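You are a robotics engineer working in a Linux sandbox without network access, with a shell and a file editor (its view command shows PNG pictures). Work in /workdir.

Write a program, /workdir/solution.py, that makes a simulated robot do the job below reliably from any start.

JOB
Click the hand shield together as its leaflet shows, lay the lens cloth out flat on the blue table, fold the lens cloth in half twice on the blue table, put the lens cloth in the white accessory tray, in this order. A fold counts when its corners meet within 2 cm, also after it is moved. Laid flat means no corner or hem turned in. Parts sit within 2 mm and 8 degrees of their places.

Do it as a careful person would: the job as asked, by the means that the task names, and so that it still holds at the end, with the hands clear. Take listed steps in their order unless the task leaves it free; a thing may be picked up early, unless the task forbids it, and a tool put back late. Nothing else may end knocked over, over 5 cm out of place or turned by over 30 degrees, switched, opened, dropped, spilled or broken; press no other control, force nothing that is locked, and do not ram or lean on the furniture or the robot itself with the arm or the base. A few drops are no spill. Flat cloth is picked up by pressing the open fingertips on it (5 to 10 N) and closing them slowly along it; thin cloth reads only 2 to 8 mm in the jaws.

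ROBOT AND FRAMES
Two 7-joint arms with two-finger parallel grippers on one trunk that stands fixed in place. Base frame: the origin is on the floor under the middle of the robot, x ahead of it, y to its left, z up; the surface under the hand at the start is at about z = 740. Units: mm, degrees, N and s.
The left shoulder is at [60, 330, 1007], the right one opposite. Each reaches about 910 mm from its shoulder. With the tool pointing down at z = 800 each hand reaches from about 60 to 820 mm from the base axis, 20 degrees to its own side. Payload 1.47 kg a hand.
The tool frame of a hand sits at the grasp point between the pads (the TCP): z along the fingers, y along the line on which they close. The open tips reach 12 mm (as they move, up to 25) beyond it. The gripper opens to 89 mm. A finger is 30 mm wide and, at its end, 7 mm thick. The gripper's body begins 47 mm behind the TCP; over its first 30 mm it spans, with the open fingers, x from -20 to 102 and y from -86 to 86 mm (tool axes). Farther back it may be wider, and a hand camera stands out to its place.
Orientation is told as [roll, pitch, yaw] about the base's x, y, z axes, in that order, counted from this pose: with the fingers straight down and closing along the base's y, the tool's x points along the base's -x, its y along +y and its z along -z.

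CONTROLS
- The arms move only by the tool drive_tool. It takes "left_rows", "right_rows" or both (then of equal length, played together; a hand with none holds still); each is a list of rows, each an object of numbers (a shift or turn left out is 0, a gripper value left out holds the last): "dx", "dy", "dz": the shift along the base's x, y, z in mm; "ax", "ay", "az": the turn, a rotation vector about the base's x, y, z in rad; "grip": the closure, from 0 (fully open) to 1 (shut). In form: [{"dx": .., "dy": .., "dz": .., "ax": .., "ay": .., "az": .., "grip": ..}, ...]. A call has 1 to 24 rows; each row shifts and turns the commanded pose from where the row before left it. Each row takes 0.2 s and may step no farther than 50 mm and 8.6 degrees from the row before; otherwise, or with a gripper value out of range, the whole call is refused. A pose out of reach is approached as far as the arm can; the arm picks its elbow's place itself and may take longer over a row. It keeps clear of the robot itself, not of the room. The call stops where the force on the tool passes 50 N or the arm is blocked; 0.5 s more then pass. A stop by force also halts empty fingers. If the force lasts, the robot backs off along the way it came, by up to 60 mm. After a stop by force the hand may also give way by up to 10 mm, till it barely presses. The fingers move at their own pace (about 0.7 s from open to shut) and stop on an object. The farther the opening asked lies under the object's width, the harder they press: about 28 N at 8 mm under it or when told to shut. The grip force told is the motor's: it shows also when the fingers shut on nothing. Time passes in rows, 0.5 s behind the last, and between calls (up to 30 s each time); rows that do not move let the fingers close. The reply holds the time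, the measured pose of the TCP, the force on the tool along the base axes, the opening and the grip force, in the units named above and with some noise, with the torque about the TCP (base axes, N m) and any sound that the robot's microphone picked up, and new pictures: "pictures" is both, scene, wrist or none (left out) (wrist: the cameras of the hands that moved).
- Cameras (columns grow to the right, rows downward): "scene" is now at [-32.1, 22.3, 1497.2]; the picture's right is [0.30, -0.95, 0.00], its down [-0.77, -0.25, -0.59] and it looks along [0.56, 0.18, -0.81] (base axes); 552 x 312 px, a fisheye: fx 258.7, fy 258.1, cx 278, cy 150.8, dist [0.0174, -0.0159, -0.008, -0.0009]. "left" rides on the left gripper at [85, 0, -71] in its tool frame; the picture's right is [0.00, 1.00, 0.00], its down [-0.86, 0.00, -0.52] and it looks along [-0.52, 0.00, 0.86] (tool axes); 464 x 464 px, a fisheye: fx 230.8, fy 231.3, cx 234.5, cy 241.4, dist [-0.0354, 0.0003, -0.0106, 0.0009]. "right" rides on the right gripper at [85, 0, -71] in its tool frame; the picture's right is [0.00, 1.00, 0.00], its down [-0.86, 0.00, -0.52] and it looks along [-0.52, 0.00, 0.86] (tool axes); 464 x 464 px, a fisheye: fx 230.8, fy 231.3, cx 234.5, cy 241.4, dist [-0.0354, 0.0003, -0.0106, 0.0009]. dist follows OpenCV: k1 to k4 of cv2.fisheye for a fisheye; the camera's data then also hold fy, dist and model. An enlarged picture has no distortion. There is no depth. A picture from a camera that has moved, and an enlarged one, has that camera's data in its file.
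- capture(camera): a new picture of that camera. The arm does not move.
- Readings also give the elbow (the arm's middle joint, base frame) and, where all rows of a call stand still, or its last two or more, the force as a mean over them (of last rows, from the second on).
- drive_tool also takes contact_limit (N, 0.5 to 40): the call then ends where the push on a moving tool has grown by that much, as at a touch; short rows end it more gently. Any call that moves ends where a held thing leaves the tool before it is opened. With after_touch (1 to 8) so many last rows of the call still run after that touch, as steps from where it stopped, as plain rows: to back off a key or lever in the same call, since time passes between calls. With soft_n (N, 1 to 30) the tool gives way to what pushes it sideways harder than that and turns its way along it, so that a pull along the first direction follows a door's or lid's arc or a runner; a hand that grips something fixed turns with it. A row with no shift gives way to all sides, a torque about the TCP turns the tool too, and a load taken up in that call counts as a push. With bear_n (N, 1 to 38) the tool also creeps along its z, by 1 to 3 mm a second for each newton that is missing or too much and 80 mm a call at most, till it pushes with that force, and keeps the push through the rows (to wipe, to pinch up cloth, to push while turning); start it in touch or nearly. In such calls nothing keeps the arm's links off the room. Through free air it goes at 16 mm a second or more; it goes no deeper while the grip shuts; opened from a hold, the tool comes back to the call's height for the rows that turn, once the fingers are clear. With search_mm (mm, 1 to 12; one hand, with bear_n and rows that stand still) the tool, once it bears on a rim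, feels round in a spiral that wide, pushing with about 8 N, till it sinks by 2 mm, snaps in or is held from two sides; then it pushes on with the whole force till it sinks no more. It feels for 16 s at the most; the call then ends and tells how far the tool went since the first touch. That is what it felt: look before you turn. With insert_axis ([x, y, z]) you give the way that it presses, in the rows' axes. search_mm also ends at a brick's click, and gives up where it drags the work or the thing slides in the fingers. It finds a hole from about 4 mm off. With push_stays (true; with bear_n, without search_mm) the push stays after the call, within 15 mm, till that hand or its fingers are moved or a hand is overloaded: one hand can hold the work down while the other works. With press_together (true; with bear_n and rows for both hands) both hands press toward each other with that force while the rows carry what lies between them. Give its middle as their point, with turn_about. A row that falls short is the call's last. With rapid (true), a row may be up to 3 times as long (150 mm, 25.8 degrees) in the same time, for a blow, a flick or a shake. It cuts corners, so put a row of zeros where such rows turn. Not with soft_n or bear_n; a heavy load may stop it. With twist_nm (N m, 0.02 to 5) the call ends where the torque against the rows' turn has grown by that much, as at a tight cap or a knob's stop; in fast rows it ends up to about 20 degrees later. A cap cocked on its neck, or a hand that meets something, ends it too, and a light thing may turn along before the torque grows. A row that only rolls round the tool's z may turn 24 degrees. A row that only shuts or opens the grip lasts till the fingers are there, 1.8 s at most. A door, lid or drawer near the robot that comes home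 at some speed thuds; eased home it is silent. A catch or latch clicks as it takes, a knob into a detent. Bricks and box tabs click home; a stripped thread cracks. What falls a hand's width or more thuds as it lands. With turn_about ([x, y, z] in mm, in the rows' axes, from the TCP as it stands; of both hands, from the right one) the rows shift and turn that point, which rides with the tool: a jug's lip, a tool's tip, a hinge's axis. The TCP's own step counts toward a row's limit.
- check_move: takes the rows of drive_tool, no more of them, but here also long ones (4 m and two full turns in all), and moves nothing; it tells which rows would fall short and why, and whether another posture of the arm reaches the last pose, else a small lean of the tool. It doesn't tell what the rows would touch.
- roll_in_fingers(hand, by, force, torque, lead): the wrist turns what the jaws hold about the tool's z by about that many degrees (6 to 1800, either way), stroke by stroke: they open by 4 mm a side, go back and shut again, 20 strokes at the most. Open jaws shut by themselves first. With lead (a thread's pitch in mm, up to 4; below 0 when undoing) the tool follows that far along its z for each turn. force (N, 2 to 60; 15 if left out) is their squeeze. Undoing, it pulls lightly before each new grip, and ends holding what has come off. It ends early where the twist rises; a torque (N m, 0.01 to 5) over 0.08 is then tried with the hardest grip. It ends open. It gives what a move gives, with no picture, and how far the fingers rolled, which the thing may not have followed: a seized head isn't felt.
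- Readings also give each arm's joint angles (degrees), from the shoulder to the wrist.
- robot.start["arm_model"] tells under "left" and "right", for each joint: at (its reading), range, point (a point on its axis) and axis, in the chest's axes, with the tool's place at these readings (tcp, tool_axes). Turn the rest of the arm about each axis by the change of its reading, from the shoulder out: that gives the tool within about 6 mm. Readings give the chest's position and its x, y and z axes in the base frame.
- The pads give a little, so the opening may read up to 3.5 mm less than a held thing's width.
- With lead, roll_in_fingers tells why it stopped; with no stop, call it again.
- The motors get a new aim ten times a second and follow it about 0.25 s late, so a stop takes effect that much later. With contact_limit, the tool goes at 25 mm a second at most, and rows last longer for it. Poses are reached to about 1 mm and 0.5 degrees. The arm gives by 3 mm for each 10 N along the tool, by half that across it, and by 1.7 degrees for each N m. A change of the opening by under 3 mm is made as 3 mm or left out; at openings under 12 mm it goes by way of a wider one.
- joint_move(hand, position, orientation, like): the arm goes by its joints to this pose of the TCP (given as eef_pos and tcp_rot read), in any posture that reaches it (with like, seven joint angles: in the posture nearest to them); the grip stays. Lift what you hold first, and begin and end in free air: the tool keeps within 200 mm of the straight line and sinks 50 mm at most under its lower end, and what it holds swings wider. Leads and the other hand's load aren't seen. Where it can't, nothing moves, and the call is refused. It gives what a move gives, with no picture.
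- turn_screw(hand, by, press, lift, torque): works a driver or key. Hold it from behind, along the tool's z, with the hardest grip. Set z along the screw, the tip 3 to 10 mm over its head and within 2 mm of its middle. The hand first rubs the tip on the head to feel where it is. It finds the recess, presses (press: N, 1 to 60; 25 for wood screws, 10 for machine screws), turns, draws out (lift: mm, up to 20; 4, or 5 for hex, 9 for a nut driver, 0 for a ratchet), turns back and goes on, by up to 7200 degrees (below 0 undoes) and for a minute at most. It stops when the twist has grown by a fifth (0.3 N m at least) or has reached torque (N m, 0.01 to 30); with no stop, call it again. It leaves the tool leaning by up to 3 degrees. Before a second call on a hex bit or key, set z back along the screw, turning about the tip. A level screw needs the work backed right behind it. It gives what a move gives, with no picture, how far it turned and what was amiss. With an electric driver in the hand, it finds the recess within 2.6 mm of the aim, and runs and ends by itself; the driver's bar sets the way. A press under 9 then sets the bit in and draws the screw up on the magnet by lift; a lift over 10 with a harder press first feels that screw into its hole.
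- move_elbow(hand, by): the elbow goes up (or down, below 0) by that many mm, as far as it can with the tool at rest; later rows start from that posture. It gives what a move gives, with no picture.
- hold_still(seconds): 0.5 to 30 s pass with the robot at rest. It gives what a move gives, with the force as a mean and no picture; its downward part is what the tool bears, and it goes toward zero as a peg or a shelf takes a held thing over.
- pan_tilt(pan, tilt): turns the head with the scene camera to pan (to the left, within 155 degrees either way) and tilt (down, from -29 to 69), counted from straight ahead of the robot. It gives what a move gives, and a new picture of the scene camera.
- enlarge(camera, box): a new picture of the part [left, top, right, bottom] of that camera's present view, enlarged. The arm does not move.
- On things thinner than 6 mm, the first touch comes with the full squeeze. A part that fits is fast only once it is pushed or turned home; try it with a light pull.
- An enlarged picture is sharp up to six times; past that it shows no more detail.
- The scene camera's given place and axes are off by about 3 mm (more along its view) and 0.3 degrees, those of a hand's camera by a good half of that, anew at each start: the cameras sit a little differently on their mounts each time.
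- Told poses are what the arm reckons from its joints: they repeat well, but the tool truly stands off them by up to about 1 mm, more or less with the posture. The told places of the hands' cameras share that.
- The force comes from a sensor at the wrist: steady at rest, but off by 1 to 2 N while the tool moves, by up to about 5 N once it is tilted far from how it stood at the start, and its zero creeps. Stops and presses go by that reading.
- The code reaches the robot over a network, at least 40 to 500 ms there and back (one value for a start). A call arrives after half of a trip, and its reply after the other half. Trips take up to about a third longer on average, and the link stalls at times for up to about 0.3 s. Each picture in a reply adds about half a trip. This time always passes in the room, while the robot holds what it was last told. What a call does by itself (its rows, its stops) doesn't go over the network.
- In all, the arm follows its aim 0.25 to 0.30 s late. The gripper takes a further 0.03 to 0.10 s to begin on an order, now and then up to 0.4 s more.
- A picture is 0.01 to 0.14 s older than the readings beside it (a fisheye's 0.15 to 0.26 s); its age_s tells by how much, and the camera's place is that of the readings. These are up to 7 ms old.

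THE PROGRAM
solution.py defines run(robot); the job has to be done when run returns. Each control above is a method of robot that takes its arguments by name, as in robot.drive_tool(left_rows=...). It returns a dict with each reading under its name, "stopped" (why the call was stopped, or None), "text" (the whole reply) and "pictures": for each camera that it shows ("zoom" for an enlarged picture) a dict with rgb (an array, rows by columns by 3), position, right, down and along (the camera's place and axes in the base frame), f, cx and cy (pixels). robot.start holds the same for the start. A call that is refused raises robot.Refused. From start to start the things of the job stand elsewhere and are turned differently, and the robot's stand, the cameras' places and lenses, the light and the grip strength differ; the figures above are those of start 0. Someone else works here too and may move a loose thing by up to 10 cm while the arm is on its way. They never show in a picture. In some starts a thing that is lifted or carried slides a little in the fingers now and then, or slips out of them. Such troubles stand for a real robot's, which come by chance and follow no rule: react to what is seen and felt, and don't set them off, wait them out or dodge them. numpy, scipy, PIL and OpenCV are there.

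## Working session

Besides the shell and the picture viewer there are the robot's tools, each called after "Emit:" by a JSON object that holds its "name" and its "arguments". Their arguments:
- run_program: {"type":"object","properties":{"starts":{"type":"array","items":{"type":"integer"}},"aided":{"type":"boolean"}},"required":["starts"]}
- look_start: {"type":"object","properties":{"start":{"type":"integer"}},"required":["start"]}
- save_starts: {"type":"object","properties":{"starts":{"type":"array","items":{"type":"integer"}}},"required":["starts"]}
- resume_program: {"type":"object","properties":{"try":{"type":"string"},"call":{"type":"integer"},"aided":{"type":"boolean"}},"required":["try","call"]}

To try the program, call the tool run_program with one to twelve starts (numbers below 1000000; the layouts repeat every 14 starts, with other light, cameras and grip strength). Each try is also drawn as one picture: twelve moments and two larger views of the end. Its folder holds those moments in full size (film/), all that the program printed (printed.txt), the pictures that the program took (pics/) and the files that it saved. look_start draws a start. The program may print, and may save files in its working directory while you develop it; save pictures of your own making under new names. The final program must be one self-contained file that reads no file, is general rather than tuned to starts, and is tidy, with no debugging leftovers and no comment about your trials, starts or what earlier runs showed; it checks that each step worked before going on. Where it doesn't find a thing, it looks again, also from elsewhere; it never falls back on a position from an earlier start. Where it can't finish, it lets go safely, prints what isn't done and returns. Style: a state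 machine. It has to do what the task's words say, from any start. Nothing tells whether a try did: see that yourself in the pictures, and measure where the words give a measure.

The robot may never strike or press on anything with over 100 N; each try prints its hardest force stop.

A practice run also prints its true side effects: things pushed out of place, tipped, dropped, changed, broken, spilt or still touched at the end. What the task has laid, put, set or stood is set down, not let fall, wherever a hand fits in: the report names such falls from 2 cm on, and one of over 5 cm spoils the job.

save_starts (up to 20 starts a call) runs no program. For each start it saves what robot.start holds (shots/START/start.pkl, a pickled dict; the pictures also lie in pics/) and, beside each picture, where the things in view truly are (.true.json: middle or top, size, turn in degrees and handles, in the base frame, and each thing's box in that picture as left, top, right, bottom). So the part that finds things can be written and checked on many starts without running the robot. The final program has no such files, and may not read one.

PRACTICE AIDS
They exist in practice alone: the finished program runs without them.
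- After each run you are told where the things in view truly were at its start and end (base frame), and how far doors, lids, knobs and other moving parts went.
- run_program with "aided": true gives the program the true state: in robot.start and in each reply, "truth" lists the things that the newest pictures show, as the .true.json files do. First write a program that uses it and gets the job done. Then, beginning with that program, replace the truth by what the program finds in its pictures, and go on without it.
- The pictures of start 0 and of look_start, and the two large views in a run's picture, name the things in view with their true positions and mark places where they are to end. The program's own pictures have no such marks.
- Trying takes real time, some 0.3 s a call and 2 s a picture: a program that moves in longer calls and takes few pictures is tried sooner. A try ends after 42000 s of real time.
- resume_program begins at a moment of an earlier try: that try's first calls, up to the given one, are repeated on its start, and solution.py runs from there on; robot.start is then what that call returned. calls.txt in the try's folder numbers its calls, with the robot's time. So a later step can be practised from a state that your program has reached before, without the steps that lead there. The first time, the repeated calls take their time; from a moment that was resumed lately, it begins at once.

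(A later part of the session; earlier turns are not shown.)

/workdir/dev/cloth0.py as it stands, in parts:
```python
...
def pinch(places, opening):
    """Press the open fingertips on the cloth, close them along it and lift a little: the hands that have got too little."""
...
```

```bash
cd /workdir/runs; head -c 900 $(ls 039_start*/pinch.jsonl | head -1); echo; python3 - <<'E'
import json,glob,numpy as np
for f in sorted(glob.glob('039_start*/pinch.jsonl')):
    for l in open(f):
        p=json.loads(l)
        Ks=[k for k in p if k.startswith('K')]
        print(f[9:12],{k:(round(v,1) if isinstance(v,float) else v) for k,v in p.items() if not k.startswith('K') and k not in('a','b','way','tipL','tipR')}, (np.array(p[Ks[-1]])-np.array(p[Ks[0]]))[:,:2].astype(int).tolist())
E
```

```text
{"hand": "right", "force": 4, "opening": 68, "roll": -1.2, "delta": 4.6, "lean": 47.0, "inset": 25, "F0": [0.2, -0.2, -0.2], "T0": [70.0, 30.0, -10.0], "F1": [0.1, -0.6, 4.5], "T1": [40.0, -90.0, 20.0], "pos1": [488.7545046314569, 386.0333782267334, 748.0916696568031], "w1": 68.2, "w2": 3.8, "F2": [0.9, -0.1, 7.1], "T2": [160.0, 100.0, 60.0], "dt": 5.900000000000006, "w3": 2.1, "g3": 27.8, "pos3": [488.4673761263486, 386.2218223109631, 759.698182265712], "K": [[339.0, 342.0, 742.0], [328.0, 626.0, 749.0], [614.0, 642.0, 758.0], [633.0, 352.0, 741.0]], "K1": [[339.0, 342.0, 742.0], [328.0, 626.0, 749.0], [614.0, 642.0, 758.0], [633.0, 352.0, 741.0]], "K2": [[380.0, 335.0, 742.0], [345.0, 626.0, 748.0], [602.0, 635.0, 758.0], [601.0, 343.0, 741.0]], "K3": [[379.0, 336.0, 742.0], [347.0, 625.0, 749.0], [602.0, 628.0, 758.0], [588.0, 337.0, 742.0]], "K4": [[359.0, 339.0, 742.0], [334.0, 622.
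112 {'hand': 'right', 'force': 4, 'opening': 68, 'roll': -1.2, 'delta': 4.6, 'lean': 47.0, 'inset': 25, 'F0': [0.2, -0.2, -0.2], 'T0': [70.0, 30.0, -10.0], 'F1': [0.1, -0.6, 4.5], 'T1': [40.0, -90.0, 20.0], 'pos1': [488.7545046314569, 386.0333782267334, 748.0916696568031], 'w1': 68.2, 'w2': 3.8, 'F2': [0.9, -0.1, 7.1], 'T2': [160.0, 100.0, 60.0], 'dt': 5.9, 'w3': 2.1, 'g3': 27.8, 'pos3': [488.4673761263486, 386.2218223109631, 759.698182265712], 'extra': 6, 't': 210.5} [[20, -3], [6, -4], [7, -16], [-33, -13]]
112 {'hand': 'left', 'force': 4, 'opening': 35, 'roll': 0.1, 'delta': 2.7, 'lean': 0.0, 'inset': 25, 'F0': [0.0, -0.1, 0.3], 'T0': [0.0, 0.0, 0.0], 'F1': [-0.4, -0.5, 5.4], 'T1': [-10.0, 40.0, 0.0], 'pos1': [474.53547657974644, 622.5276212422585, 742.1003655396418], 'w1': 34.6, 'w2': 2.1, 'F2': [-0.5, 0.0, 5.2], 'T2': [-40.0, 70.0, 10.0], 'dt': 5.9, 'w3': 2.1, 'g3': 27.7, 'pos3': [473.825602712214, 622.5343292520664, 755.0006395409018], 'extra': 6, 't': 210.5} [[20, -3], [6, -4], [7, -16], [-33, -13]]
112 {'hand': 'right', 'force': 8, 'opening': 58, 'roll': -0.5, 'delta': -7.3, 'lean': 40.0, 'inset': 14, 'F0': [0.5, -0.3, -0.3], 'T0': [80.0, 70.0, 20.0], 'F1': [-0.4, -2.1, 7.9], 'T1': [0.0, 130.0, 20.0], 'pos1': [474.24535970836536, 384.8832324965628, 747.8348857206834], 'w1': 58.4, 'w2': 2.4, 'F2': [-0.7, -0.7, 10.0], 'T2': [130.0, 230.0, 70.0], 'dt': 5.8, 'w3': 2.4, 'g3': 6.8, 'pos3': [473.8766858312917, 383.9785068506437, 755.9828520082341], 'extra': 20, 't': 292.8} [[9, -1], [7, 0], [-2, -8], [-20, -6]]
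112 {'hand': 'left', 'force': 8, 'opening': 68, 'roll': -0.2, 'delta': 0.1, 'lean': -12.0, 'inset': 14, 'F0': [0.1, 0.2, 0.4], 'T0': [-20.0, 10.0, 0.0], 'F1': [-0.5, -1.2, 8.5], 'T1': [0.0, 190.0, 30.0], 'pos1': [482.7332134071525, 617.9328717813084, 738.8987957233287], 'w1': 67.5, 'w2': 2.1, 'F2': [-1.7, 0.2, 16.0], 'T2': [70.0, 80.0, 30.0], 'dt': 5.8, 'w3': 2.1, 'g3': 28.3, 'pos3': [481.17067169336394, 616.0490167580855, 749.022306923964], 'extra': 20, 't': 292.8} [[9, -1], [7, 0], [-2, -8], [-20, -6]]
112 {'hand': 'right', 'force': 8, 'opening': 30, 'roll': -0.5, 'delta': -1.0, 'lean': 38.0, 'inset': 7, 'F0': [0.5, -0.3, 0.1], 'T0': [60.0, 80.0, 40.0], 'F1': [-0.6, -1.7, 7.7], 'T1': [50.0, 40.0, -10.0], 'pos1': [476.2529074640141, 377.5060703302521, 750.6699269746063], 'w1': 30.4, 'w2': 2.4, 'F2': [0.8, -0.3, 7.2], 'T2': [80.0, 130.0, 70.0], 'dt': 5.9, 'w3': 2.4, 'g3': 3.3, 'pos3': [476.0710744221489, 376.9755991590018, 759.8900738372231], 'extra': 6, 't': 373.9} [[6, 9], [21, 6], [1, -7], [-16, -1]]
112 {'hand': 'left', 'force': 8, 'opening': 58, 'roll': -0.1, 'delta': 6.0, 'lean': 0.0, 'inset': 7, 'F0': [0.5, 0.0, 0.0], 'T0': [0.0, 70.0, 10.0], 'F1': [-1.2, -1.7, 8.3], 'T1': [-50.0, 100.0, 0.0], 'pos1': [487.9, 653.6, 738.6], 'w1': 58.4, 'w2': 3.1, 'F2': [0.2, -0.1, 11.9], 'T2': [-70.0, 100.0, 0.0], 'dt': 5.9, 'w3': 2.1, 'g3': 27.8, 'pos3': [486.4701546822497, 653.3584742015692, 748.8003762012147], 'extra': 6, 't': 373.9} [[6, 9], [21, 6], [1, -7], [-16, -1]]
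112 {'hand': 'right', 'force': 8, 'opening': 50, 'roll': 0.3, 'delta': 2.0, 'lean': 39.0, 'inset': 7, 'F0': [0.4, -0.6, 0.3], 'T0': [70.0, 70.0, 0.0], 'F1': [0.0, -2.1, 7.1], 'T1': [80.0, 310.0, 90.0], 'pos1': [482.47127148079414, 372.9651755668378, 749.2013605984833], 'w1': 50.4, 'w2': 3.1, 'F2': [-0.1, 0.0, 8.1], 'T2': [130.0, 90.0, 0.0], 'dt': 5.9, 'w3': 2.4, 'g3': 4.5, 'pos3': [481.5388319198182, 371.33930647627074, 757.0233982987238], 'extra': 6, 't': 458.1} [[9, -1], [0, -1], [0, -13], [-32, -12]]
112 {'hand': 'left', 'force': 8, 'opening': 40, 'roll': -0.9, 'delta': -6.3, 'lean': -12.0, 'inset': 25, 'F0': [0.1, 0.2, 0.2], 'T0': [-30.0, 0.0, 10.0], 'F1': [-0.5, -0.8, 8.3], 'T1': [0.0, 50.0, 0.0], 'pos1': [471.7429375590878, 601.7884435218702, 743.8084707957996], 'w1': 40.2, 'w2': 2.4, 'F2': [-1.4, -0.3, 10.2], 'T2': [70.0, 40.0, 20.0], 'dt': 5.9, 'w3': 2.1, 'g3': 4.0, 'pos3': [469.83656875351136, 601.0994261889497, 754.0338097587477], 'extra': 6, 't': 458.1} [[9, -1], [0, -1], [0, -13], [-32, -12]]
112 {'hand': 'right', 'force': 16, 'opening': 58, 'roll': 1.1, 'delta': -3.4, 'lean': 37.0, 'inset': 7, 'F0': [0.2, -0.3, 0.4], 'T0': [20.0, 50.0, -10.0], 'F1': [-0.5, -1.7, 12.2], 'T1': [20.0, 210.0, 20.0], 'pos1': [478.5752691016956, 378.8110457684478, 746.766044530017], 'w1': 58.8, 'w2': 5.9, 'F2': [-1.0, -1.2, 15.2], 'T2': [40.0, 120.0, 40.0], 'dt': 5.9, 'w3': 2.1, 'g3': 27.6, 'pos3': [476.85709616039475, 376.69562622726966, 750.327025827077], 'extra': 20, 't': 542.8} [[-4, 8], [14, 8], [-11, -8], [-25, -7]]
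112 {'hand': 'left', 'force': 16, 'opening': 30, 'roll': 0.1, 'delta': -4.5, 'lean': 8.0, 'inset': 7, 'F0': [0.6, 0.2, 0.1], 'T0': [-50.0, 80.0, 30.0], 'F1': [-2.0, -1.2, 15.2], 'T1': [-250.0, 180.0, -10.0], 'pos1': [476.4675502471511, 651.6400730258343, 743.8341455214256], 'w1': 30.4, 'w2': 2.4, 'F2': [-0.1, -0.3, 14.5], 'T2': [-160.0, 120.0, 40.0], 'dt': 5.9, 'w3': 2.1, 'g3': 3.3, 'pos3': [473.53725890840394, 649.652239668256, 748.9285656125286], 'extra': 20, 't': 542.8} [[-4, 8], [14, 8], [-11, -8], [-25, -7]]
113 {'hand': 'right', 'force': 8, 'opening': 68, 'roll': -0.3, 'delta': 8.7, 'lean': 30.0, 'inset': 14, 'F0': [0.2, -0.3, -1.0], 'T0': [110.0, 30.0, 20.0], 'F1': [0.1, -1.5, 7.7], 'T1': [110.0, 190.0, 70.0], 'pos1': [541.4642972254012, 236.73206642251498, 743.8366505290858], 'w1': 69.1, 'w2': 1.9, 'F2': [0.7, -0.7, 12.0], 'T2': [190.0, 170.0, 100.0], 'dt': 5.9, 'w3': 1.9, 'g3': 28.2, 'pos3': [540.3910898724449, 235.8072737807417, 751.688465617956], 'extra': 6, 't': 195.5} [[12, 10], [24, 9], [2, -5], [-5, 1]]
113 {'hand': 'left', 'force': 8, 'opening': 30, 'roll': -0.9, 'delta': 8.2, 'lean': -12.0, 'inset': 7, 'F0': [0.1, -0.5, -0.2], 'T0': [70.0, 10.0, -20.0], 'F1': [-1.7, -1.4, 8.6], 'T1': [130.0, 210.0, 10.0], 'pos1': [535.732761010704, 478.7260535626217, 744.5029835585386], 'w1': 30.4, 'w2': 2.4, 'F2': [0.1, -0.7, 7.4], 'T2': [90.0, 70.0, -20.0], 'dt': 5.9, 'w3': 1.9, 'g3': 4.1, 'pos3': [534.8163469963747, 477.78780259596294, 755.1155542102676], 'extra': 6, 't': 195.5} [[12, 10], [24, 9], [2, -5], [-5, 1]]
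113 {'hand': 'right', 'force': 8, 'opening': 30, 'roll': 1.3, 'delta': -8.0, 'lean': 30.0, 'inset': 14, 'F0': [0.6, -0.4, -0.8], 'T0': [110.0, 60.0, 40.0], 'F1': [-1.2, -4.3, 9.1], 'T1': [10.0, 290.0, 130.0], 'pos1': [531.5881099366611, 231.01435856882074, 748.5245384448014], 'w1': 30.4, 'w2': 1.6, 'F2': [1.8, -0.9, 7.2], 'T2': [120.0, 80.0, 100.0], 'dt': 6.0, 'w3': 1.6, 'g3': 27.5, 'pos3': [530.2305800047476, 230.52470692026262, 755.8949877787469], 'extra': 6, 't': 284.6} [[15, 5], [13, -4], [-11, -2], [-9, 0]]
113 {'hand': 'left', 'force': 8, 'opening': 68, 'roll': 0.8, 'delta': 2.7, 'lean': -25.0, 'inset': 14, 'F0': [0.1, -0.3, 0.0], 'T0': [30.0, 20.0, -30.0], 'F1': [-1.5, -1.4, 8.0], 'T1': [70.0, 150.0, 0.0], 'pos1': [533.2929579904086, 467.45119980378547, 742.5160282813237], 'w1': 68.0, 'w2': 6.7, 'F2': [1.7, -0.3, 13.8], 'T2': [50.0, -130.0, -30.0], 'dt': 6.0, 'w3': 1.9, 'g3': 28.0, 'pos3': [533.0863940416853, 467.3751763547638, 753.8154250879406], 'extra': 6, 't': 284.6} [[15, 5], [13, -4], [-11, -2], [-9, 0]]
114 {'hand': 'right', 'force': 8, 'opening': 40, 'roll': -1.0, 'delta': 0.9, 'lean': 45.0, 'inset': 14, 'F0': [0.2, 0.0, -0.3], 'T0': [30.0, 20.0, 20.0], 'F1': [-0.1, -1.6, 7.3], 'T1': [60.0, 220.0, 70.0], 'pos1': [482.52302438451625, 388.50683720103046, 751.9815282776477], 'w1': 40.5, 'w2': 2.3, 'F2': [-1.6, 0.3, 7.9], 'T2': [130.0, 50.0, 10.0], 'dt': 5.8, 'w3': 2.1, 'g3': 5.8, 'pos3': [481.4616478702414, 388.45349738250616, 759.6368678542542], 'extra': 6, 't': 538.8} [[6, -2], [2, -4], [-8, 1], [-10, 5]]
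114 {'hand': 'left', 'force': 8, 'opening': 35, 'roll': -0.8, 'delta': 0.2, 'lean': -25.0, 'inset': 7, 'F0': [0.5, -0.5, 0.8], 'T0': [130.0, 70.0, -30.0], 'F1': [0.0, -2.9, 7.8], 'T1': [40.0, -20.0, -70.0], 'pos1': [480.673530995413, 628.4795494727795, 747.2853414346089], 'w1': 35.2, 'w2': 2.1, 'F2': [1.9, -0.2, 8.0], 'T2': [90.0, 30.0, -20.0], 'dt': 5.8, 'w3': 2.1, 'g3': 24.3, 'pos3': [478.9359841163632, 628.3361025166606, 758.0800818970107], 'extra': 6, 't': 538.8} [[6, -2], [2, -4], [-8, 1], [-10, 5]]
115 {'hand': 'right', 'force': 8, 'opening': 58, 'roll': 1.0, 'delta': 4.1, 'lean': 47.0, 'inset': 25, 'F0': [-0.2, -0.2, -0.3], 'T0': [20.0, -10.0, -30.0], 'F1': [-1.0, -0.9, 7.3], 'T1': [-50.0, 220.0, -10.0], 'pos1': [486.4874662350348, 385.2773221498212, 750.2639184032961], 'w1': 57.9, 'w2': 3.3, 'F2': [-0.9, 0.3, 8.4], 'T2': [90.0, 20.0, -50.0], 'dt': 5.8, 'w3': 2.1, 'g3': 10.6, 'pos3': [485.7422533934079, 384.6425360113572, 758.7310321608737], 'extra': 20, 't': 262.2} [[-5, 0], [2, 2], [-4, -5], [-5, -3]]
115 {'hand': 'left', 'force': 8, 'opening': 35, 'roll': 0.9, 'delta': -3.1, 'lean': -25.0, 'inset': 7, 'F0': [-0.2, -0.1, 0.0], 'T0': [10.0, -20.0, 10.0], 'F1': [-1.3, -1.6, 9.5], 'T1': [30.0, 80.0, 10.0], 'pos1': [470.0209331349719, 616.8976052052199, 747.4991246240601], 'w1': 34.8, 'w2': 6.3, 'F2': [0.8, 0.6, 7.3], 'T2': [70.0, -90.0, 20.0], 'dt': 5.8, 'w3': 2.1, 'g3': 28.1, 'pos3': [469.125885461614, 616.3180883012662, 757.9965588163641], 'extra': 20, 't': 262.2} [[-5, 0], [2, 2], [-4, -5], [-5, -3]]
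115 {'hand': 'right', 'force': 8, 'opening': 50, 'roll': 0.8, 'delta': -7.8, 'lean': 40.0, 'inset': 25, 'F0': [-0.4, 0.0, -0.1], 'T0': [-20.0, -40.0, -60.0], 'F1': [-1.3, -1.7, 7.2], 'T1': [-90.0, 180.0, -10.0], 'pos1': [470.64274389556084, 384.82239350573, 748.7808468119226], 'w1': 50.4, 'w2': 2.4, 'F2': [-4.9, -1.4, 9.2], 'T2': [-30.0, 60.0, -70.0], 'dt': 5.8, 'w3': 2.1, 'g3': 9.0, 'pos3': [470.20148883317916, 384.7142485087874, 756.4948453215035], 'extra': 20, 't': 281.0} [[0, 0], [10, 3], [12, -10], [-5, -7]]
115 {'hand': 'left', 'force': 8, 'opening': 50, 'roll': -1.0, 'delta': -5.0, 'lean': -12.0, 'inset': 14, 'F0': [0.0, 0.1, 2.4], 'T0': [100.0, -80.0, 0.0], 'F1': [-0.4, -0.9, 7.3], 'T1': [100.0, -160.0, -20.0], 'pos1': [468.52996514204216, 609.2064070049311, 742.7253514591109], 'w1': 50.4, 'w2': 2.4, 'F2': [-2.6, -1.4, 11.8], 'T2': [170.0, 90.0, 30.0], 'dt': 5.8, 'w3': 2.4, 'g3': 5.9, 'pos3': [466.7382024874705, 608.1850547131545, 753.7150016469943], 'extra': 20, 't': 281.0} [[0, 0], [10, 3], [12, -10], [-5, -7]]
115 {'hand': 'right', 'force': 8, 'opening': 68, 'roll': -0.4, 'delta': 5.8, 'lean': 37.0, 'inset': 14, 'F0': [-0.8, 0.4, 1.5], 'T0': [-70.0, -70.0, -60.0], 'F1': [-1.6, -1.1, 7.3], 'T1': [-60.0, -20.0, -70.0], 'pos1': [481.93297403078736, 372.1728713318425, 745.0106352087803], 'w1': 68.1, 'w2': 3.3, 'F2': [-5.8, -0.3, 12.7], 'T2': [-70.0, 140.0, -40.0], 'dt': 5.8, 'w3': 2.7, 'g3': 5.3, 'pos3': [481.64862585110484, 372.43252085526643, 754.1042918792936], 'extra': 6, 't': 298.5} [[2, 5], [7, 0], [5, -4], [-2, -4]]
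115 {'hand': 'left', 'force': 8, 'opening': 45, 'roll': -1.1, 'delta': 0.8, 'lean': 0.0, 'inset': 25, 'F0': [-0.1, -0.6, 0.2], 'T0': [90.0, 0.0, 0.0], 'F1': [0.0, -2.2, 7.6], 'T1': [60.0, -130.0, -40.0], 'pos1': [484.6231214145253, 621.6085525715373, 740.4029608204402], 'w1': 45.6, 'w2': 2.4, 'F2': [-0.3, -1.8, 9.8], 'T2': [60.0, 0.0, -10.0], 'dt': 5.8, 'w3': 2.4, 'g3': 7.3, 'pos3': [482.52592716754174, 620.9099304102157, 750.3045519105954], 'extra': 6, 't': 298.5} [[2, 5], [7, 0], [5, -4], [-2, -4]]
115 {'hand': 'right', 'force': 8, 'opening': 58, 'roll': 0.1, 'delta': -2.2, 'lean': 32.0, 'inset': 7, 'F0': [-0.5, 0.5, 0.4], 'T0': [-60.0, -40.0, -50.0], 'F1': [-1.2, -1.4, 8.2], 'T1': [-120.0, 200.0, 10.0], 'pos1': [476.0936612010312, 365.9503643002001, 746.2361297879517], 'w1': 58.8, 'w2': 2.1, 'F2': [-1.5, 0.0, 9.8], 'T2': [-60.0, -70.0, -60.0], 'dt': 5.8, 'w3': 2.1, 'g3': 28.1, 'pos3': [474.9088645910621, 365.07529679966683, 753.253499158323], 'extra': 6, 't': 329.7} [[-4, 4], [8, 4], [-4, 0], [-1, -1]]
115 {'hand': 'left', 'force': 8, 'opening': 40, 'roll': -0.2, 'delta': -2.7, 'lean': 8.0, 'inset': 25, 'F0': [-0.1, -0.5, 4.6], 'T0': [10.0, -20.0, -10.0], 'F1': [-1.2, -0.8, 7.9], 'T1': [-70.0, 70.0, -20.0], 'pos1': [485.6445065448267, 616.8408880787086, 742.7337111434492], 'w1': 39.9, 'w2': 2.4, 'F2': [-0.5, -0.8, 8.7], 'T2': [-30.0, 70.0, -10.0], 'dt': 5.8, 'w3': 2.4, 'g3': 9.2, 'pos3': [483.8225790352365, 616.5433257034732, 754.0413100495138], 'extra': 6, 't': 329.7} [[-4, 4], [8, 4], [-4, 0], [-1, -1]]
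115 {'hand': 'right', 'force': 8, 'opening': 40, 'roll': -0.5, 'delta': 3.6, 'lean': 42.0, 'inset': 14, 'F0': [0.1, 1.0, 2.5], 'T0': [-70.0, -110.0, -50.0], 'F1': [-0.4, -0.1, 7.4], 'T1': [-40.0, -210.0, -70.0], 'pos1': [481.7785350691842, 381.22503023982256, 750.5367677585766], 'w1': 39.9, 'w2': 1.5, 'F2': [0.5, 1.6, 7.2], 'T2': [-70.0, -80.0, -70.0], 'dt': 1.9, 'w3': 1.5, 'g3': 28.3, 'pos3': [480.1540190539265, 381.62104188034664, 759.960312036772], 'extra': 20, 't': 371.5} [[-5, 4], [11, 6], [-8, 2], [1, 3]]
115 {'hand': 'left', 'force': 8, 'opening': 45, 'roll': 1.0, 'delta': 5.6, 'lean': 8.0, 'inset': 25, 'F0': [0.1, -0.5, 0.0], 'T0': [70.0, 20.0, -10.0], 'F1': [-1.6, -0.5, 8.6], 'T1': [-40.0, 260.0, -40.0], 'pos1': [480.57218819036916, 637.8451683335759, 742.6371860931624], 'w1': 45.3, 'w2': 2.1, 'F2': [-0.3, -1.2, 8.7], 'T2': [-10.0, 80.0, -20.0], 'dt': 1.9, 'w3': 2.1, 'g3': 27.9, 'pos3': [480.2267394108505, 636.6005443358723, 753.0389249685343], 'extra': 20, 't': 371.5} [[-5, 4], [11, 6], [-8, 2], [1, 3]]
115 {'hand': 'right', 'force': 4, 'opening': 40, 'roll': 1.2, 'delta': 3.0, 'lean': 48.0, 'inset': 25, 'F0': [-1.0, 0.4, -0.2], 'T0': [-60.0, -80.0, -110.0], 'F1': [-1.5, -0.7, 4.8], 'T1': [-50.0, 60.0, -100.0], 'pos1': [487.3745757231582, 384.28936563992136, 751.710961964978], 'w1': 39.9, 'w2': 1.5, 'F2': [-1.6, 1.1, 4.5], 'T2': [-20.0, -70.0, -120.0], 'dt': 5.8, 'w3': 1.5, 'g3': 27.9, 'pos3': [486.67459592815544, 384.18110500680126, 762.2105482957245], 'extra': 20, 't': 445.5} [[1, 7], [21, 7], [-15, -1], [-10, 4]]
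115 {'hand': 'left', 'force': 4, 'opening': 58, 'roll': 0.7, 'delta': 5.2, 'lean': 0.0, 'inset': 25, 'F0': [0.1, -0.3, 0.3], 'T0': [40.0, 20.0, -10.0], 'F1': [-0.2, -0.8, 3.9], 'T1': [50.0, 130.0, -10.0], 'pos1': [473.5925290320284, 627.4199426287088, 739.0017911281492], 'w1': 57.9, 'w2': 2.7, 'F2': [-2.0, 0.0, 8.8], 'T2': [-20.0, 0.0, -30.0], 'dt': 5.8, 'w3': 2.1, 'g3': 27.9, 'pos3': [472.90599922586773, 627.7440440458571, 752.5012790689115], 'extra': 20, 't': 445.5} [[1, 7], [21, 7], [-15, -1], [-10, 4]]
< truncated lines 30-33 >
....5], 'T1': [-90.0, 300.0, 20.0], 'pos1': [527.6092893655771, 497.45738289832246, 736.6009503991492], 'w1': 67.9, 'w2': 5.5, 'F2': [-3.5, -0.3, 17.2], 'T2': [-170.0, 180.0, -50.0], 'dt': 6.1, 'w3': 2.0, 'g3': 27.6, 'pos3': [527.4308428439554, 497.6546404558394, 747.9037995441493], 'extra': 6, 't': 382.0} [[-6, 13], [15, 9], [-18, 1], [-14, 3]]
116 {'hand': 'right', 'force': 8, 'opening': 40, 'roll': 1.2, 'delta': 7.4, 'lean': 30.0, 'inset': 14, 'F0': [1.7, -0.5, 0.7], 'T0': [-20.0, 210.0, 120.0], 'F1': [1.0, -1.2, 7.2], 'T1': [-50.0, 380.0, 140.0], 'pos1': [537.4990087965468, 236.63155394529858, 748.4798460036745], 'w1': 40.3, 'w2': 1.7, 'F2': [0.7, -0.2, 7.5], 'T2': [-10.0, 230.0, 120.0], 'dt': 6.0, 'w3': 1.7, 'g3': 27.7, 'pos3': [537.0543332625289, 235.34228216858077, 756.9521537540151], 'extra': 20, 't': 465.1} [[13, 4], [16, 2], [-8, -2], [-7, 3]]
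116 {'hand': 'left', 'force': 8, 'opening': 68, 'roll': -0.7, 'delta': -5.6, 'lean': -25.0, 'inset': 7, 'F0': [0.0, 0.4, 0.5], 'T0': [-40.0, -30.0, -30.0], 'F1': [-1.3, -0.8, 7.9], 'T1': [-60.0, 40.0, -30.0], 'pos1': [523.7663128949422, 476.2952712839279, 742.6321372681763], 'w1': 67.9, 'w2': 3.5, 'F2': [-0.2, 1.4, 15.1], 'T2': [-30.0, 20.0, -50.0], 'dt': 6.0, 'w3': 2.9, 'g3': 4.1, 'pos3': [521.9484648927383, 475.8613260454552, 753.5169593410754], 'extra': 20, 't': 465.1} [[13, 4], [16, 2], [-8, -2], [-7, 3]]
118 {'hand': 'right', 'force': 4, 'opening': 40, 'roll': -1.1, 'delta': 2.8, 'lean': 45.0, 'inset': 25, 'F0': [1.4, -0.8, 0.6], 'T0': [20.0, 140.0, 160.0], 'F1': [1.1, -1.3, 3.1], 'T1': [50.0, 110.0, 170.0], 'pos1': [480.2886937238498, 390.7749259237929, 752.4338053161629], 'w1': 40.5, 'w2': 1.5, 'F2': [1.9, -0.9, 3.7], 'T2': [40.0, 150.0, 160.0], 'dt': 2.8, 'w3': 1.5, 'g3': 28.4, 'pos3': [480.1578730398857, 391.86998101282103, 765.2389579712177], 'extra': 6, 't': 214.2} [[0, 6], [11, -4], [-6, -4], [-10, -2]]
118 {'hand': 'left', 'force': 4, 'opening': 58, 'roll': 0.4, 'delta': 1.5, 'lean': 0.0, 'inset': 25, 'F0': [-0.2, -0.2, -0.5], 'T0': [30.0, -10.0, -20.0], 'F1': [-0.1, -0.2, 4.4], 'T1': [-20.0, 180.0, 10.0], 'pos1': [486.4248358446065, 629.5557080019926, 737.8003655396417], 'w1': 58.3, 'w2': 10.8, 'F2': [-2.6, -0.5, 11.6], 'T2': [-40.0, 90.0, 0.0], 'dt': 2.8, 'w3': 10.4, 'g3': 27.6, 'pos3': [486.4145953689454, 628.852387442302, 749.8009781191244], 'extra': 6, 't': 214.2} [[0, 6], [11, -4], [-6, -4], [-10, -2]]
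118 {'hand': 'right', 'force': 8, 'opening': 58, 'roll': 1.1, 'delta': -8.4, 'lean': 42.0, 'inset': 25, 'F0': [1.5, -0.8, 0.9], 'T0': [-10.0, 170.0, 160.0], 'F1': [1.0, -1.7, 6.7], 'T1': [-20.0, 330.0, 180.0], 'pos1': [469.8762895722489, 395.6781394790902, 749.3787993849608], 'w1': 58.7, 'w2': 2.9, 'F2': [-0.4, -0.8, 9.6], 'T2': [50.0, 230.0, 170.0], 'dt': 5.8, 'w3': 2.5, 'g3': 5.6, 'pos3': [469.4612574418073, 395.25238692070366, 758.2786674659573], 'extra': 6, 't': 288.2} [[-3, 13], [9, 9], [-24, -1], [-26, 3]]
118 {'hand': 'left', 'force': 8, 'opening': 68, 'roll': 1.0, 'delta': -8.5, 'lean': 0.0, 'inset': 7, 'F0': [0.0, 0.6, -0.3], 'T0': [-90.0, 10.0, 0.0], 'F1': [-2.1, -0.3, 8.5], 'T1': [-130.0, 340.0, 0.0], 'pos1': [474.30859414572853, 649.2541007814134, 735.5009503991491], 'w1': 68.4, 'w2': 2.5, 'F2': [-2.5, 0.1, 15.2], 'T2': [-200.0, 130.0, -40.0], 'dt': 5.8, 'w3': 2.1, 'g3': 2.6, 'pos3': [474.0855256184921, 647.6221840327827, 745.6036490250222], 'extra': 6, 't': 288.2} [[-3, 13], [9, 9], [-24, -1], [-26, 3]]
118 {'hand': 'right', 'force': 4, 'opening': 45, 'roll': -0.5, 'delta': -3.2, 'lean': 44.0, 'inset': 25, 'F0': [1.5, -0.8, 0.8], 'T0': [0.0, 150.0, 170.0], 'F1': [1.1, -1.4, 3.7], 'T1': [0.0, 100.0, 160.0], 'pos1': [477.2255275456217, 392.19187769163153, 751.353073557498], 'w1': 44.8, 'w2': 1.5, 'F2': [1.7, -0.9, 4.0], 'T2': [40.0, 150.0, 180.0], 'dt': 5.8, 'w3': 1.5, 'g3': 26.1, 'pos3': [476.6857450132085, 391.9217469245786, 764.2940340658546], 'extra': 6, 't': 367.8} [[3, 9], [14, 4], [-5, -1], [-12, 0]]
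118 {'hand': 'left', 'force': 4, 'opening': 68, 'roll': -0.2, 'delta': 0.0, 'lean': 8.0, 'inset': 25, 'F0': [0.2, -0.1, -0.5], 'T0': [10.0, 40.0, 10.0], 'F1': [-0.7, -0.2, 4.6], 'T1': [-100.0, -30.0, 10.0], 'pos1': [482.59790807900004, 630.8574374381279, 737.5220880445622], 'w1': 67.3, 'w2': 2.9, 'F2': [-3.1, -0.9, 13.5], 'T2': [-130.0, 80.0, -30.0], 'dt': 5.8, 'w3': 2.9, 'g3': 8.4, 'pos3': [481.2364619043371, 629.9123101420256, 749.323646987055], 'extra': 6, 't': 367.8} [[3, 9], [14, 4], [-5, -1], [-12, 0]]
119 {'hand': 'right', 'force': 8, 'opening': 35, 'roll': -1.2, 'delta': -7.0, 'lean': 30.0, 'inset': 14, 'F0': [-0.2, 0.0, -0.1], 'T0': [10.0, -10.0, 0.0], 'F1': [0.2, -0.9, 7.5], 'T1': [20.0, -140.0, -10.0], 'pos1': [526.156947274045, 181.95819432391806, 749.8247110568411], 'w1': 35.3, 'w2': 0.0, 'F2': [0.7, -0.6, 7.2], 'T2': [0.0, -50.0, 10.0], 'dt': 2.9, 'w3': 0.0, 'g3': 21.8, 'pos3': [524.0631268085174, 181.23472618114383, 758.4835162659325], 'extra': 20, 't': 241.2} [[-1, 7], [16, 11], [-39, 11], [-3, 19]]
119 {'hand': 'left', 'force': 8, 'opening': 68, 'roll': -0.9, 'delta': 0.6, 'lean': -12.0, 'inset': 25, 'F0': [0.1, -0.6, -0.1], 'T0': [50.0, 20.0, -20.0], 'F1': [-0.5, -1.0, 7.7], 'T1': [50.0, 60.0, -20.0], 'pos1': [526.451292754816, 404.1269117035428, 738.800406458618], 'w1': 68.0, 'w2': 2.0, 'F2': [-2.7, -0.1, 17.6], 'T2': [150.0, 140.0, 0.0], 'dt': 2.9, 'w3': 2.0, 'g3': 27.8, 'pos3': [524.5435282058124, 403.45589329592025, 749.3421093057638], 'extra': 20, 't': 241.2} [[-1, 7], [16, 11], [-39, 11], [-3, 19]]
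119 {'hand': 'right', 'force': 8, 'opening': 30, 'roll': 0.1, 'delta': 2.6, 'lean': 30.0, 'inset': 7, 'F0': [-0.3, 0.2, -0.2], 'T0': [-20.0, -30.0, -10.0], 'F1': [-1.4, -1.0, 7.2], 'T1': [-40.0, 100.0, 10.0], 'pos1': [533.0353971276471, 178.94485346976, 749.5997980525082], 'w1': 30.1, 'w2': 2.0, 'F2': [-1.5, 0.0, 7.6], 'T2': [20.0, 40.0, 0.0], 'dt': 6.0, 'w3': 2.0, 'g3': 8.6, 'pos3': [531.9132578105097, 178.08723608809228, 758.2308901006517], 'extra': 20, 't': 323.0} [[1, 5], [11, 4], [-30, 4], [-7, 6]]
119 {'hand': 'left', 'force': 8, 'opening': 68, 'roll': -0.3, 'delta': 3.7, 'lean': -12.0, 'inset': 14, 'F0': [0.0, -0.3, 0.0], 'T0': [10.0, 0.0, -20.0], 'F1': [-1.0, -0.1, 8.7], 'T1': [60.0, 130.0, -30.0], 'pos1': [532.1437731255635, 420.0921186832443, 738.5072184513175], 'w1': 68.0, 'w2': 4.0, 'F2': [-1.7, -0.8, 17.1], 'T2': [180.0, 60.0, -20.0], 'dt': 6.0, 'w3': 2.0, 'g3': 28.0, 'pos3': [530.4700904295989, 418.9209638484014, 748.6490851113662], 'extra': 20, 't': 323.0} [[1, 5], [11, 4], [-30, 4], [-7, 6]]
119 {'hand': 'right', 'force': 4, 'opening': 35, 'roll': -0.1, 'delta': 2.5, 'lean': 30.0, 'inset': 14, 'F0': [-0.1, 0.1, -0.3], 'T0': [10.0, -10.0, 10.0], 'F1': [-0.7, -0.2, 5.1], 'T1': [-30.0, 120.0, 30.0], 'pos1': [535.6622840628588, 188.00400656272316, 749.2785383460684], 'w1': 35.3, 'w2': 2.0, 'F2': [-0.5, 0.0, 4.5], 'T2': [-20.0, 30.0, 0.0], 'dt': 6.0, 'w3': 2.0, 'g3': 27.7, 'pos3': [534.8240618805502, 188.0163681110451, 761.252932617395], 'extra': 20, 't': 408.7} [[8, -1], [8, -4], [-24, 6], [-1, 6]]
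119 {'hand': 'left', 'force': 4, 'opening': 58, 'roll': -0.0, 'delta': 0.2, 'lean': -12.0, 'inset': 14, 'F0': [0.3, -0.2, 0.0], 'T0': [0.0, 40.0, -30.0], 'F1': [-0.4, -0.6, 4.6], 'T1': [20.0, 30.0, -40.0], 'pos1': [528.8056635346247, 425.11368616291674, 741.2246006034267], 'w1': 58.3, 'w2': 2.3, 'F2': [1.1, 0.5, 8.3], 'T2': [30.0, -50.0, -30.0], 'dt': 6.0, 'w3': 2.3, 'g3': 3.9, 'pos3': [528.0036616329396, 424.82574177342866, 754.5489011897175], 'extra': 20, 't': 408.7} [[8, -1], [8, -4], [-24, 6], [-1, 6]]
120 {'hand': 'right', 'force': 8, 'opening': 40, 'roll': 0.8, 'delta': -2.2, 'lean': 30.0, 'inset': 7, 'F0': [0.4, 0.1, 0.4], 'T0': [-40.0, 50.0, 30.0], 'F1': [-0.7, -1.0, 7.5], 'T1': [-40.0, 40.0, 10.0], 'pos1': [543.7216868398036, 207.31717457942014, 748.3838403046107], 'w1': 40.6, 'w2': 1.9, 'F2': [0.4, 0.1, 6.7], 'T2': [0.0, 30.0, 20.0], 'dt': 5.8, 'w3': 1.9, 'g3': 3.6, 'pos3': [542.1507523348663, 206.35720259415143, 756.713863888476], 'extra': 20, 't': 241.4} [[-1, 1], [3, 1], [0, -2], [-1, -2]]
120 {'hand': 'left', 'force': 8, 'opening': 45, 'roll': -0.2, 'delta': 1.4, 'lean': -12.0, 'inset': 25, 'F0': [-0.1, 0.3, -0.3], 'T0': [-40.0, -10.0, 10.0], 'F1': [-1.7, -0.5, 8.2], 'T1': [-10.0, 80.0, 40.0], 'pos1': [541.5371610547201, 441.850560168018, 743.6159274314356], 'w1': 45.4, 'w2': 1.9, 'F2': [-1.4, 0.9, 11.0], 'T2': [140.0, 110.0, 10.0], 'dt': 5.8, 'w3': 1.9, 'g3': 27.9, 'pos3': [540.1382449188161, 441.9062015062518, 753.9309753148524], 'extra': 20, 't': 241.4} [[-1, 1], [3, 1], [0, -2], [-1, -2]]
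120 {'hand': 'right', 'force': 8, 'opening': 45, 'roll': 1.3, 'delta': 6.0, 'lean': 30.0, 'inset': 7, 'F0': [0.6, 0.6, 3.1], 'T0': [-40.0, 100.0, 40.0], 'F1': [-0.5, -0.8, 7.8], 'T1': [-50.0, 290.0, 80.0], 'pos1': [549.3613032178372, 206.9689150601417, 748.902589785641], 'w1': 45.1, 'w2': 1.9, 'F2': [-0.9, -0.7, 8.7], 'T2': [0.0, 90.0, 30.0], 'dt': 5.9, 'w3': 1.6, 'g3': 27.4, 'pos3': [548.4748523893874, 205.9198743950271, 757.7970747303308], 'extra': 6, 't': 271.2} [[24, -3], [10, -2], [5, -6], [-1, -2]]
120 {'hand': 'left', 'force': 8, 'opening': 50, 'roll': -0.0, 'delta': -0.6, 'lean': 8.0, 'inset': 25, 'F0': [-0.7, 0.2, 0.2], 'T0': [-20.0, -100.0, -10.0], 'F1': [-2.0, 0.0, 8.7], 'T1': [-140.0, 80.0, -20.0], 'pos1': [540.6173086381012, 468.6393883149432, 741.7336025485416], 'w1': 50.9, 'w2': 2.6, 'F2': [-1.2, -0.7, 11.3], 'T2': [-120.0, 40.0, -20.0], 'dt': 5.9, 'w3': 2.6, 'g3': 3.9, 'pos3': [539.0786826022115, 468.65106754809295, 752.4286774289351], 'extra': 6, 't': 271.2} [[24, -3], [10, -2], [5, -6], [-1, -2]]
120 {'hand': 'right', 'force': 4, 'opening': 30, 'roll': 0.1, 'delta': -2.1, 'lean': 30.0, 'inset': 14, 'F0': [0.4, -0.1, 0.4], 'T0': [-10.0, 40.0, 50.0], 'F1': [0.1, -0.6, 4.7], 'T1': [20.0, 0.0, 60.0], 'pos1': [529.671010903447, 227.97529015495482, 749.5220339975689], 'w1': 30.1, 'w2': 2.6, 'F2': [-0.2, -0.6, 4.7], 'T2': [30.0, 80.0, 40.0], 'dt': 5.8, 'w3': 1.9, 'g3': 8.7, 'pos3': [528.5258675017371, 227.34179886794374, 760.509693805901], 'extra': 20, 't': 343.1} [[-7, 9], [13, 8], [-5, -5], [-13, -2]]
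120 {'hand': 'left', 'force': 4, 'opening': 58, 'roll': 0.2, 'delta': -8.5, 'lean': 0.0, 'inset': 14, 'F0': [-0.9, 0.2, 0.3], 'T0': [-20.0, -130.0, 10.0], 'F1': [-0.8, -0.1, 3.7], 'T1': [-50.0, 40.0, 10.0], 'pos1': [508.9394843267126, 491.9441607485443, 738.8000731081065], 'w1': 57.9, 'w2': 2.9, 'F2': [-1.0, 0.5, 10.1], 'T2': [-120.0, -20.0, -10.0], 'dt': 5.8, 'w3': 2.9, 'g3': 6.3, 'pos3': [508.00248156278894, 491.45696187300246, 751.9000376202418], 'extra': 20, 't': 343.1} [[-7, 9], [13, 8], [-5, -5], [-13, -2]]
120 {'hand': 'right', 'force': 4, 'opening': 35, 'roll': 0.8, 'delta': 2.8, 'lean': 30.0, 'inset': 14, 'F0': [-0.1, 0.6, 3.5], 'T0': [80.0, 100.0, 0.0], 'F1': [-0.3, 0.3, 4.5], 'T1': [60.0, 160.0, 30.0], 'pos1': [525.1462841782982, 230.53733263499794, 748.6375043895587], 'w1': 35.5, 'w2': 2.6, 'F2': [-1.7, -0.4, 5.6], 'T2': [-10.0, 100.0, 30.0], 'dt': 5.8, 'w3': 1.9, 'g3': 5.1, 'pos3': [524.6877704469437, 229.53957663401238, 760.5459779955183], 'extra': 20, 't': 373.8} [[0, -2], [-5, -2], [11, -4], [-2, -5]]
120 {'hand': 'left', 'force': 4, 'opening': 45, 'roll': -0.3, 'delta': 7.8, 'lean': 8.0, 'inset': 14, 'F0': [-0.6, 0.3, 0.3], 'T0': [-40.0, -80.0, 0.0], 'F1': [-0.9, -0.4, 3.7], 'T1': [0.0, -150.0, -10.0], 'pos1': [529.590563148039, 494.65704971522786, 742.722957220092], 'w1': 44.8, 'w2': 1.6, 'F2': [-0.7, -0.4, 5.4], 'T2': [-40.0, -30.0, -10.0], 'dt': 5.8, 'w3': 1.6, 'g3': 27.8, 'pos3': [529.1394139760805, 494.69537879192086, 756.1350124670317], 'extra': 20, 't': 373.8} [[0, -2], [-5, -2], [11, -4], [-2, -5]]
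120 {'hand': 'right', 'force': 16, 'opening': 68, 'roll': -0.4, 'delta': 2.6, 'lean': 30.0, 'inset': 7, 'F0': [0.0, 0.4, 2.5], 'T0': [10.0, 80.0, 10.0], 'F1': [-1.6, -1.4, 13.7], 'T1': [-60.0, 110.0, -50.0], 'pos1': [523.5271778320018, 223.44414443125132, 743.6996719390258], 'w1': 69.4, 'w2': 3.2, 'F2': [4.0, -1.2, 19.5], 'T2': [-80.0, 40.0, 70.0], 'dt': 5.8, 'w3': 2.9, 'g3': 3.0, 'pos3': [523.3996124001866, 221.31315759030343, 748.8879438164822], 'extra': 20, 't': 404.9} [[23, -6], [15, -6], [-31, 8], [2, 10]]
120 {'hand': 'left', 'force': 16, 'opening': 68, 'roll': -0.7, 'delta': -5.4, 'lean': -12.0, 'inset': 25, 'F0': [-0.2, -0.1, 0.2], 'T0': [40.0, -30.0, 30.0], 'F1': [-0.1, -1.2, 13.0], 'T1': [200.0, -80.0, 10.0], 'pos1': [521.3987640015631, 452.4755348076201, 737.1907669270041], 'w1': 70.4, 'w2': 2.6, 'F2': [-5.6, -0.9, 29.3], 'T2': [330.0, 40.0, 60.0], 'dt': 5.8, 'w3': 2.6, 'g3': 27.8, 'pos3': [517.5033625318205, 451.7346727678528, 744.3074762747551], 'extra': 20, 't': 404.9} [[23, -6], [15, -6], [-31, 8], [2, 10]]
121 {'hand': 'right', 'force': 8, 'opening': 45, 'roll': 0.5, 'delta': -0.0, 'lean': 41.0, 'inset': 7, 'F0': [1.2, -2.7, 0.9], 'T0': [210.0, 140.0, 110.0], 'F1': [1.0, -3.2, 7.1], 'T1': [180.0, 290.0, 140.0], 'pos1': [485.57373898515937, 376.42824208205855, 750.737203076924], 'w1': 44.8, 'w2': 2.0, 'F2': [0.7, -2.7, 8.2], 'T2': [260.0, 170.0, 140.0], 'dt': 6.0, 'w3': 2.0, 'g3': 28.1, 'pos3': [484.7737636190777, 376.5694309293006, 759.5156065040355], 'extra': 20, 't': 214.2} [[-6, 7], [8, 8], [6, -8], [-8, -7]]
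121 {'hand': 'left', 'force': 8, 'opening': 30, 'roll': -0.5, 'delta': 2.4, 'lean': -25.0, 'inset': 14, 'F0': [0.0, 0.0, 0.3], 'T0': [10.0, 10.0, 10.0], 'F1': [-0.9, -1.4, 8.0], 'T1': [-10.0, 120.0, 30.0], 'pos1': [485.07658074620315, 621.2913237627919, 748.1330656173384], 'w1': 30.4, 'w2': 2.0, 'F2': [-1.3, 0.4, 7.3], 'T2': [80.0, 80.0, 10.0], 'dt': 6.0, 'w3': 2.0, 'g3': 3.4, 'pos3': [483.83601166804647, 619.8189067540974, 759.3341199622266], 'extra': 20, 't': 214.2} [[-6, 7], [8, 8], [6, -8], [-8, -7]]
121 {'hand': 'right', 'force': 8, 'opening': 40, 'roll': -0.4, 'delta': -7.5, 'lean': 38.0, 'inset': 14, 'F0': [1.0, -2.4, 3.9], 'T0': [160.0, 220.0, 130.0], 'F1': [-0.2, -3.1, 7.4], 'T1': [200.0, 250.0, 120.0], 'pos1': [473.50506909597283, 383.63742724834293, 750.1620973408541], 'w1': 40.3, 'w2': 2.0, 'F2': [0.5, -3.2, 7.8], 'T2': [190.0, 180.0, 120.0], 'dt': 6.1, 'w3': 2.0, 'g3': 28.1, 'pos3': [472.4901776248087, 383.36265053869994, 760.5304756152548], 'extra': 6, 't': 234.6} [[-3, 5], [5, 2], [-8, -3], [-14, -2]]
121 {'hand': 'left', 'force': 8, 'opening': 30, 'roll': 0.7, 'delta': -5.7, 'lean': -25.0, 'inset': 25, 'F0': [0.0, -0.2, 4.1], 'T0': [50.0, -80.0, 20.0], 'F1': [-0.1, -1.3, 7.7], 'T1': [20.0, -120.0, 10.0], 'pos1': [482.9420921240013, 609.0470250065766, 747.8533835497102], 'w1': 30.1, 'w2': 2.0, 'F2': [0.9, 0.0, 7.4], 'T2': [40.0, -90.0, 40.0], 'dt': 6.1, 'w3': 2.0, 'g3': 7.3, 'pos3': [482.1502525293864, 608.185059710493, 758.9513164390154], 'extra': 6, 't': 234.6} [[-3, 5], [5, 2], [-8, -3], [-14, -2]]
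```

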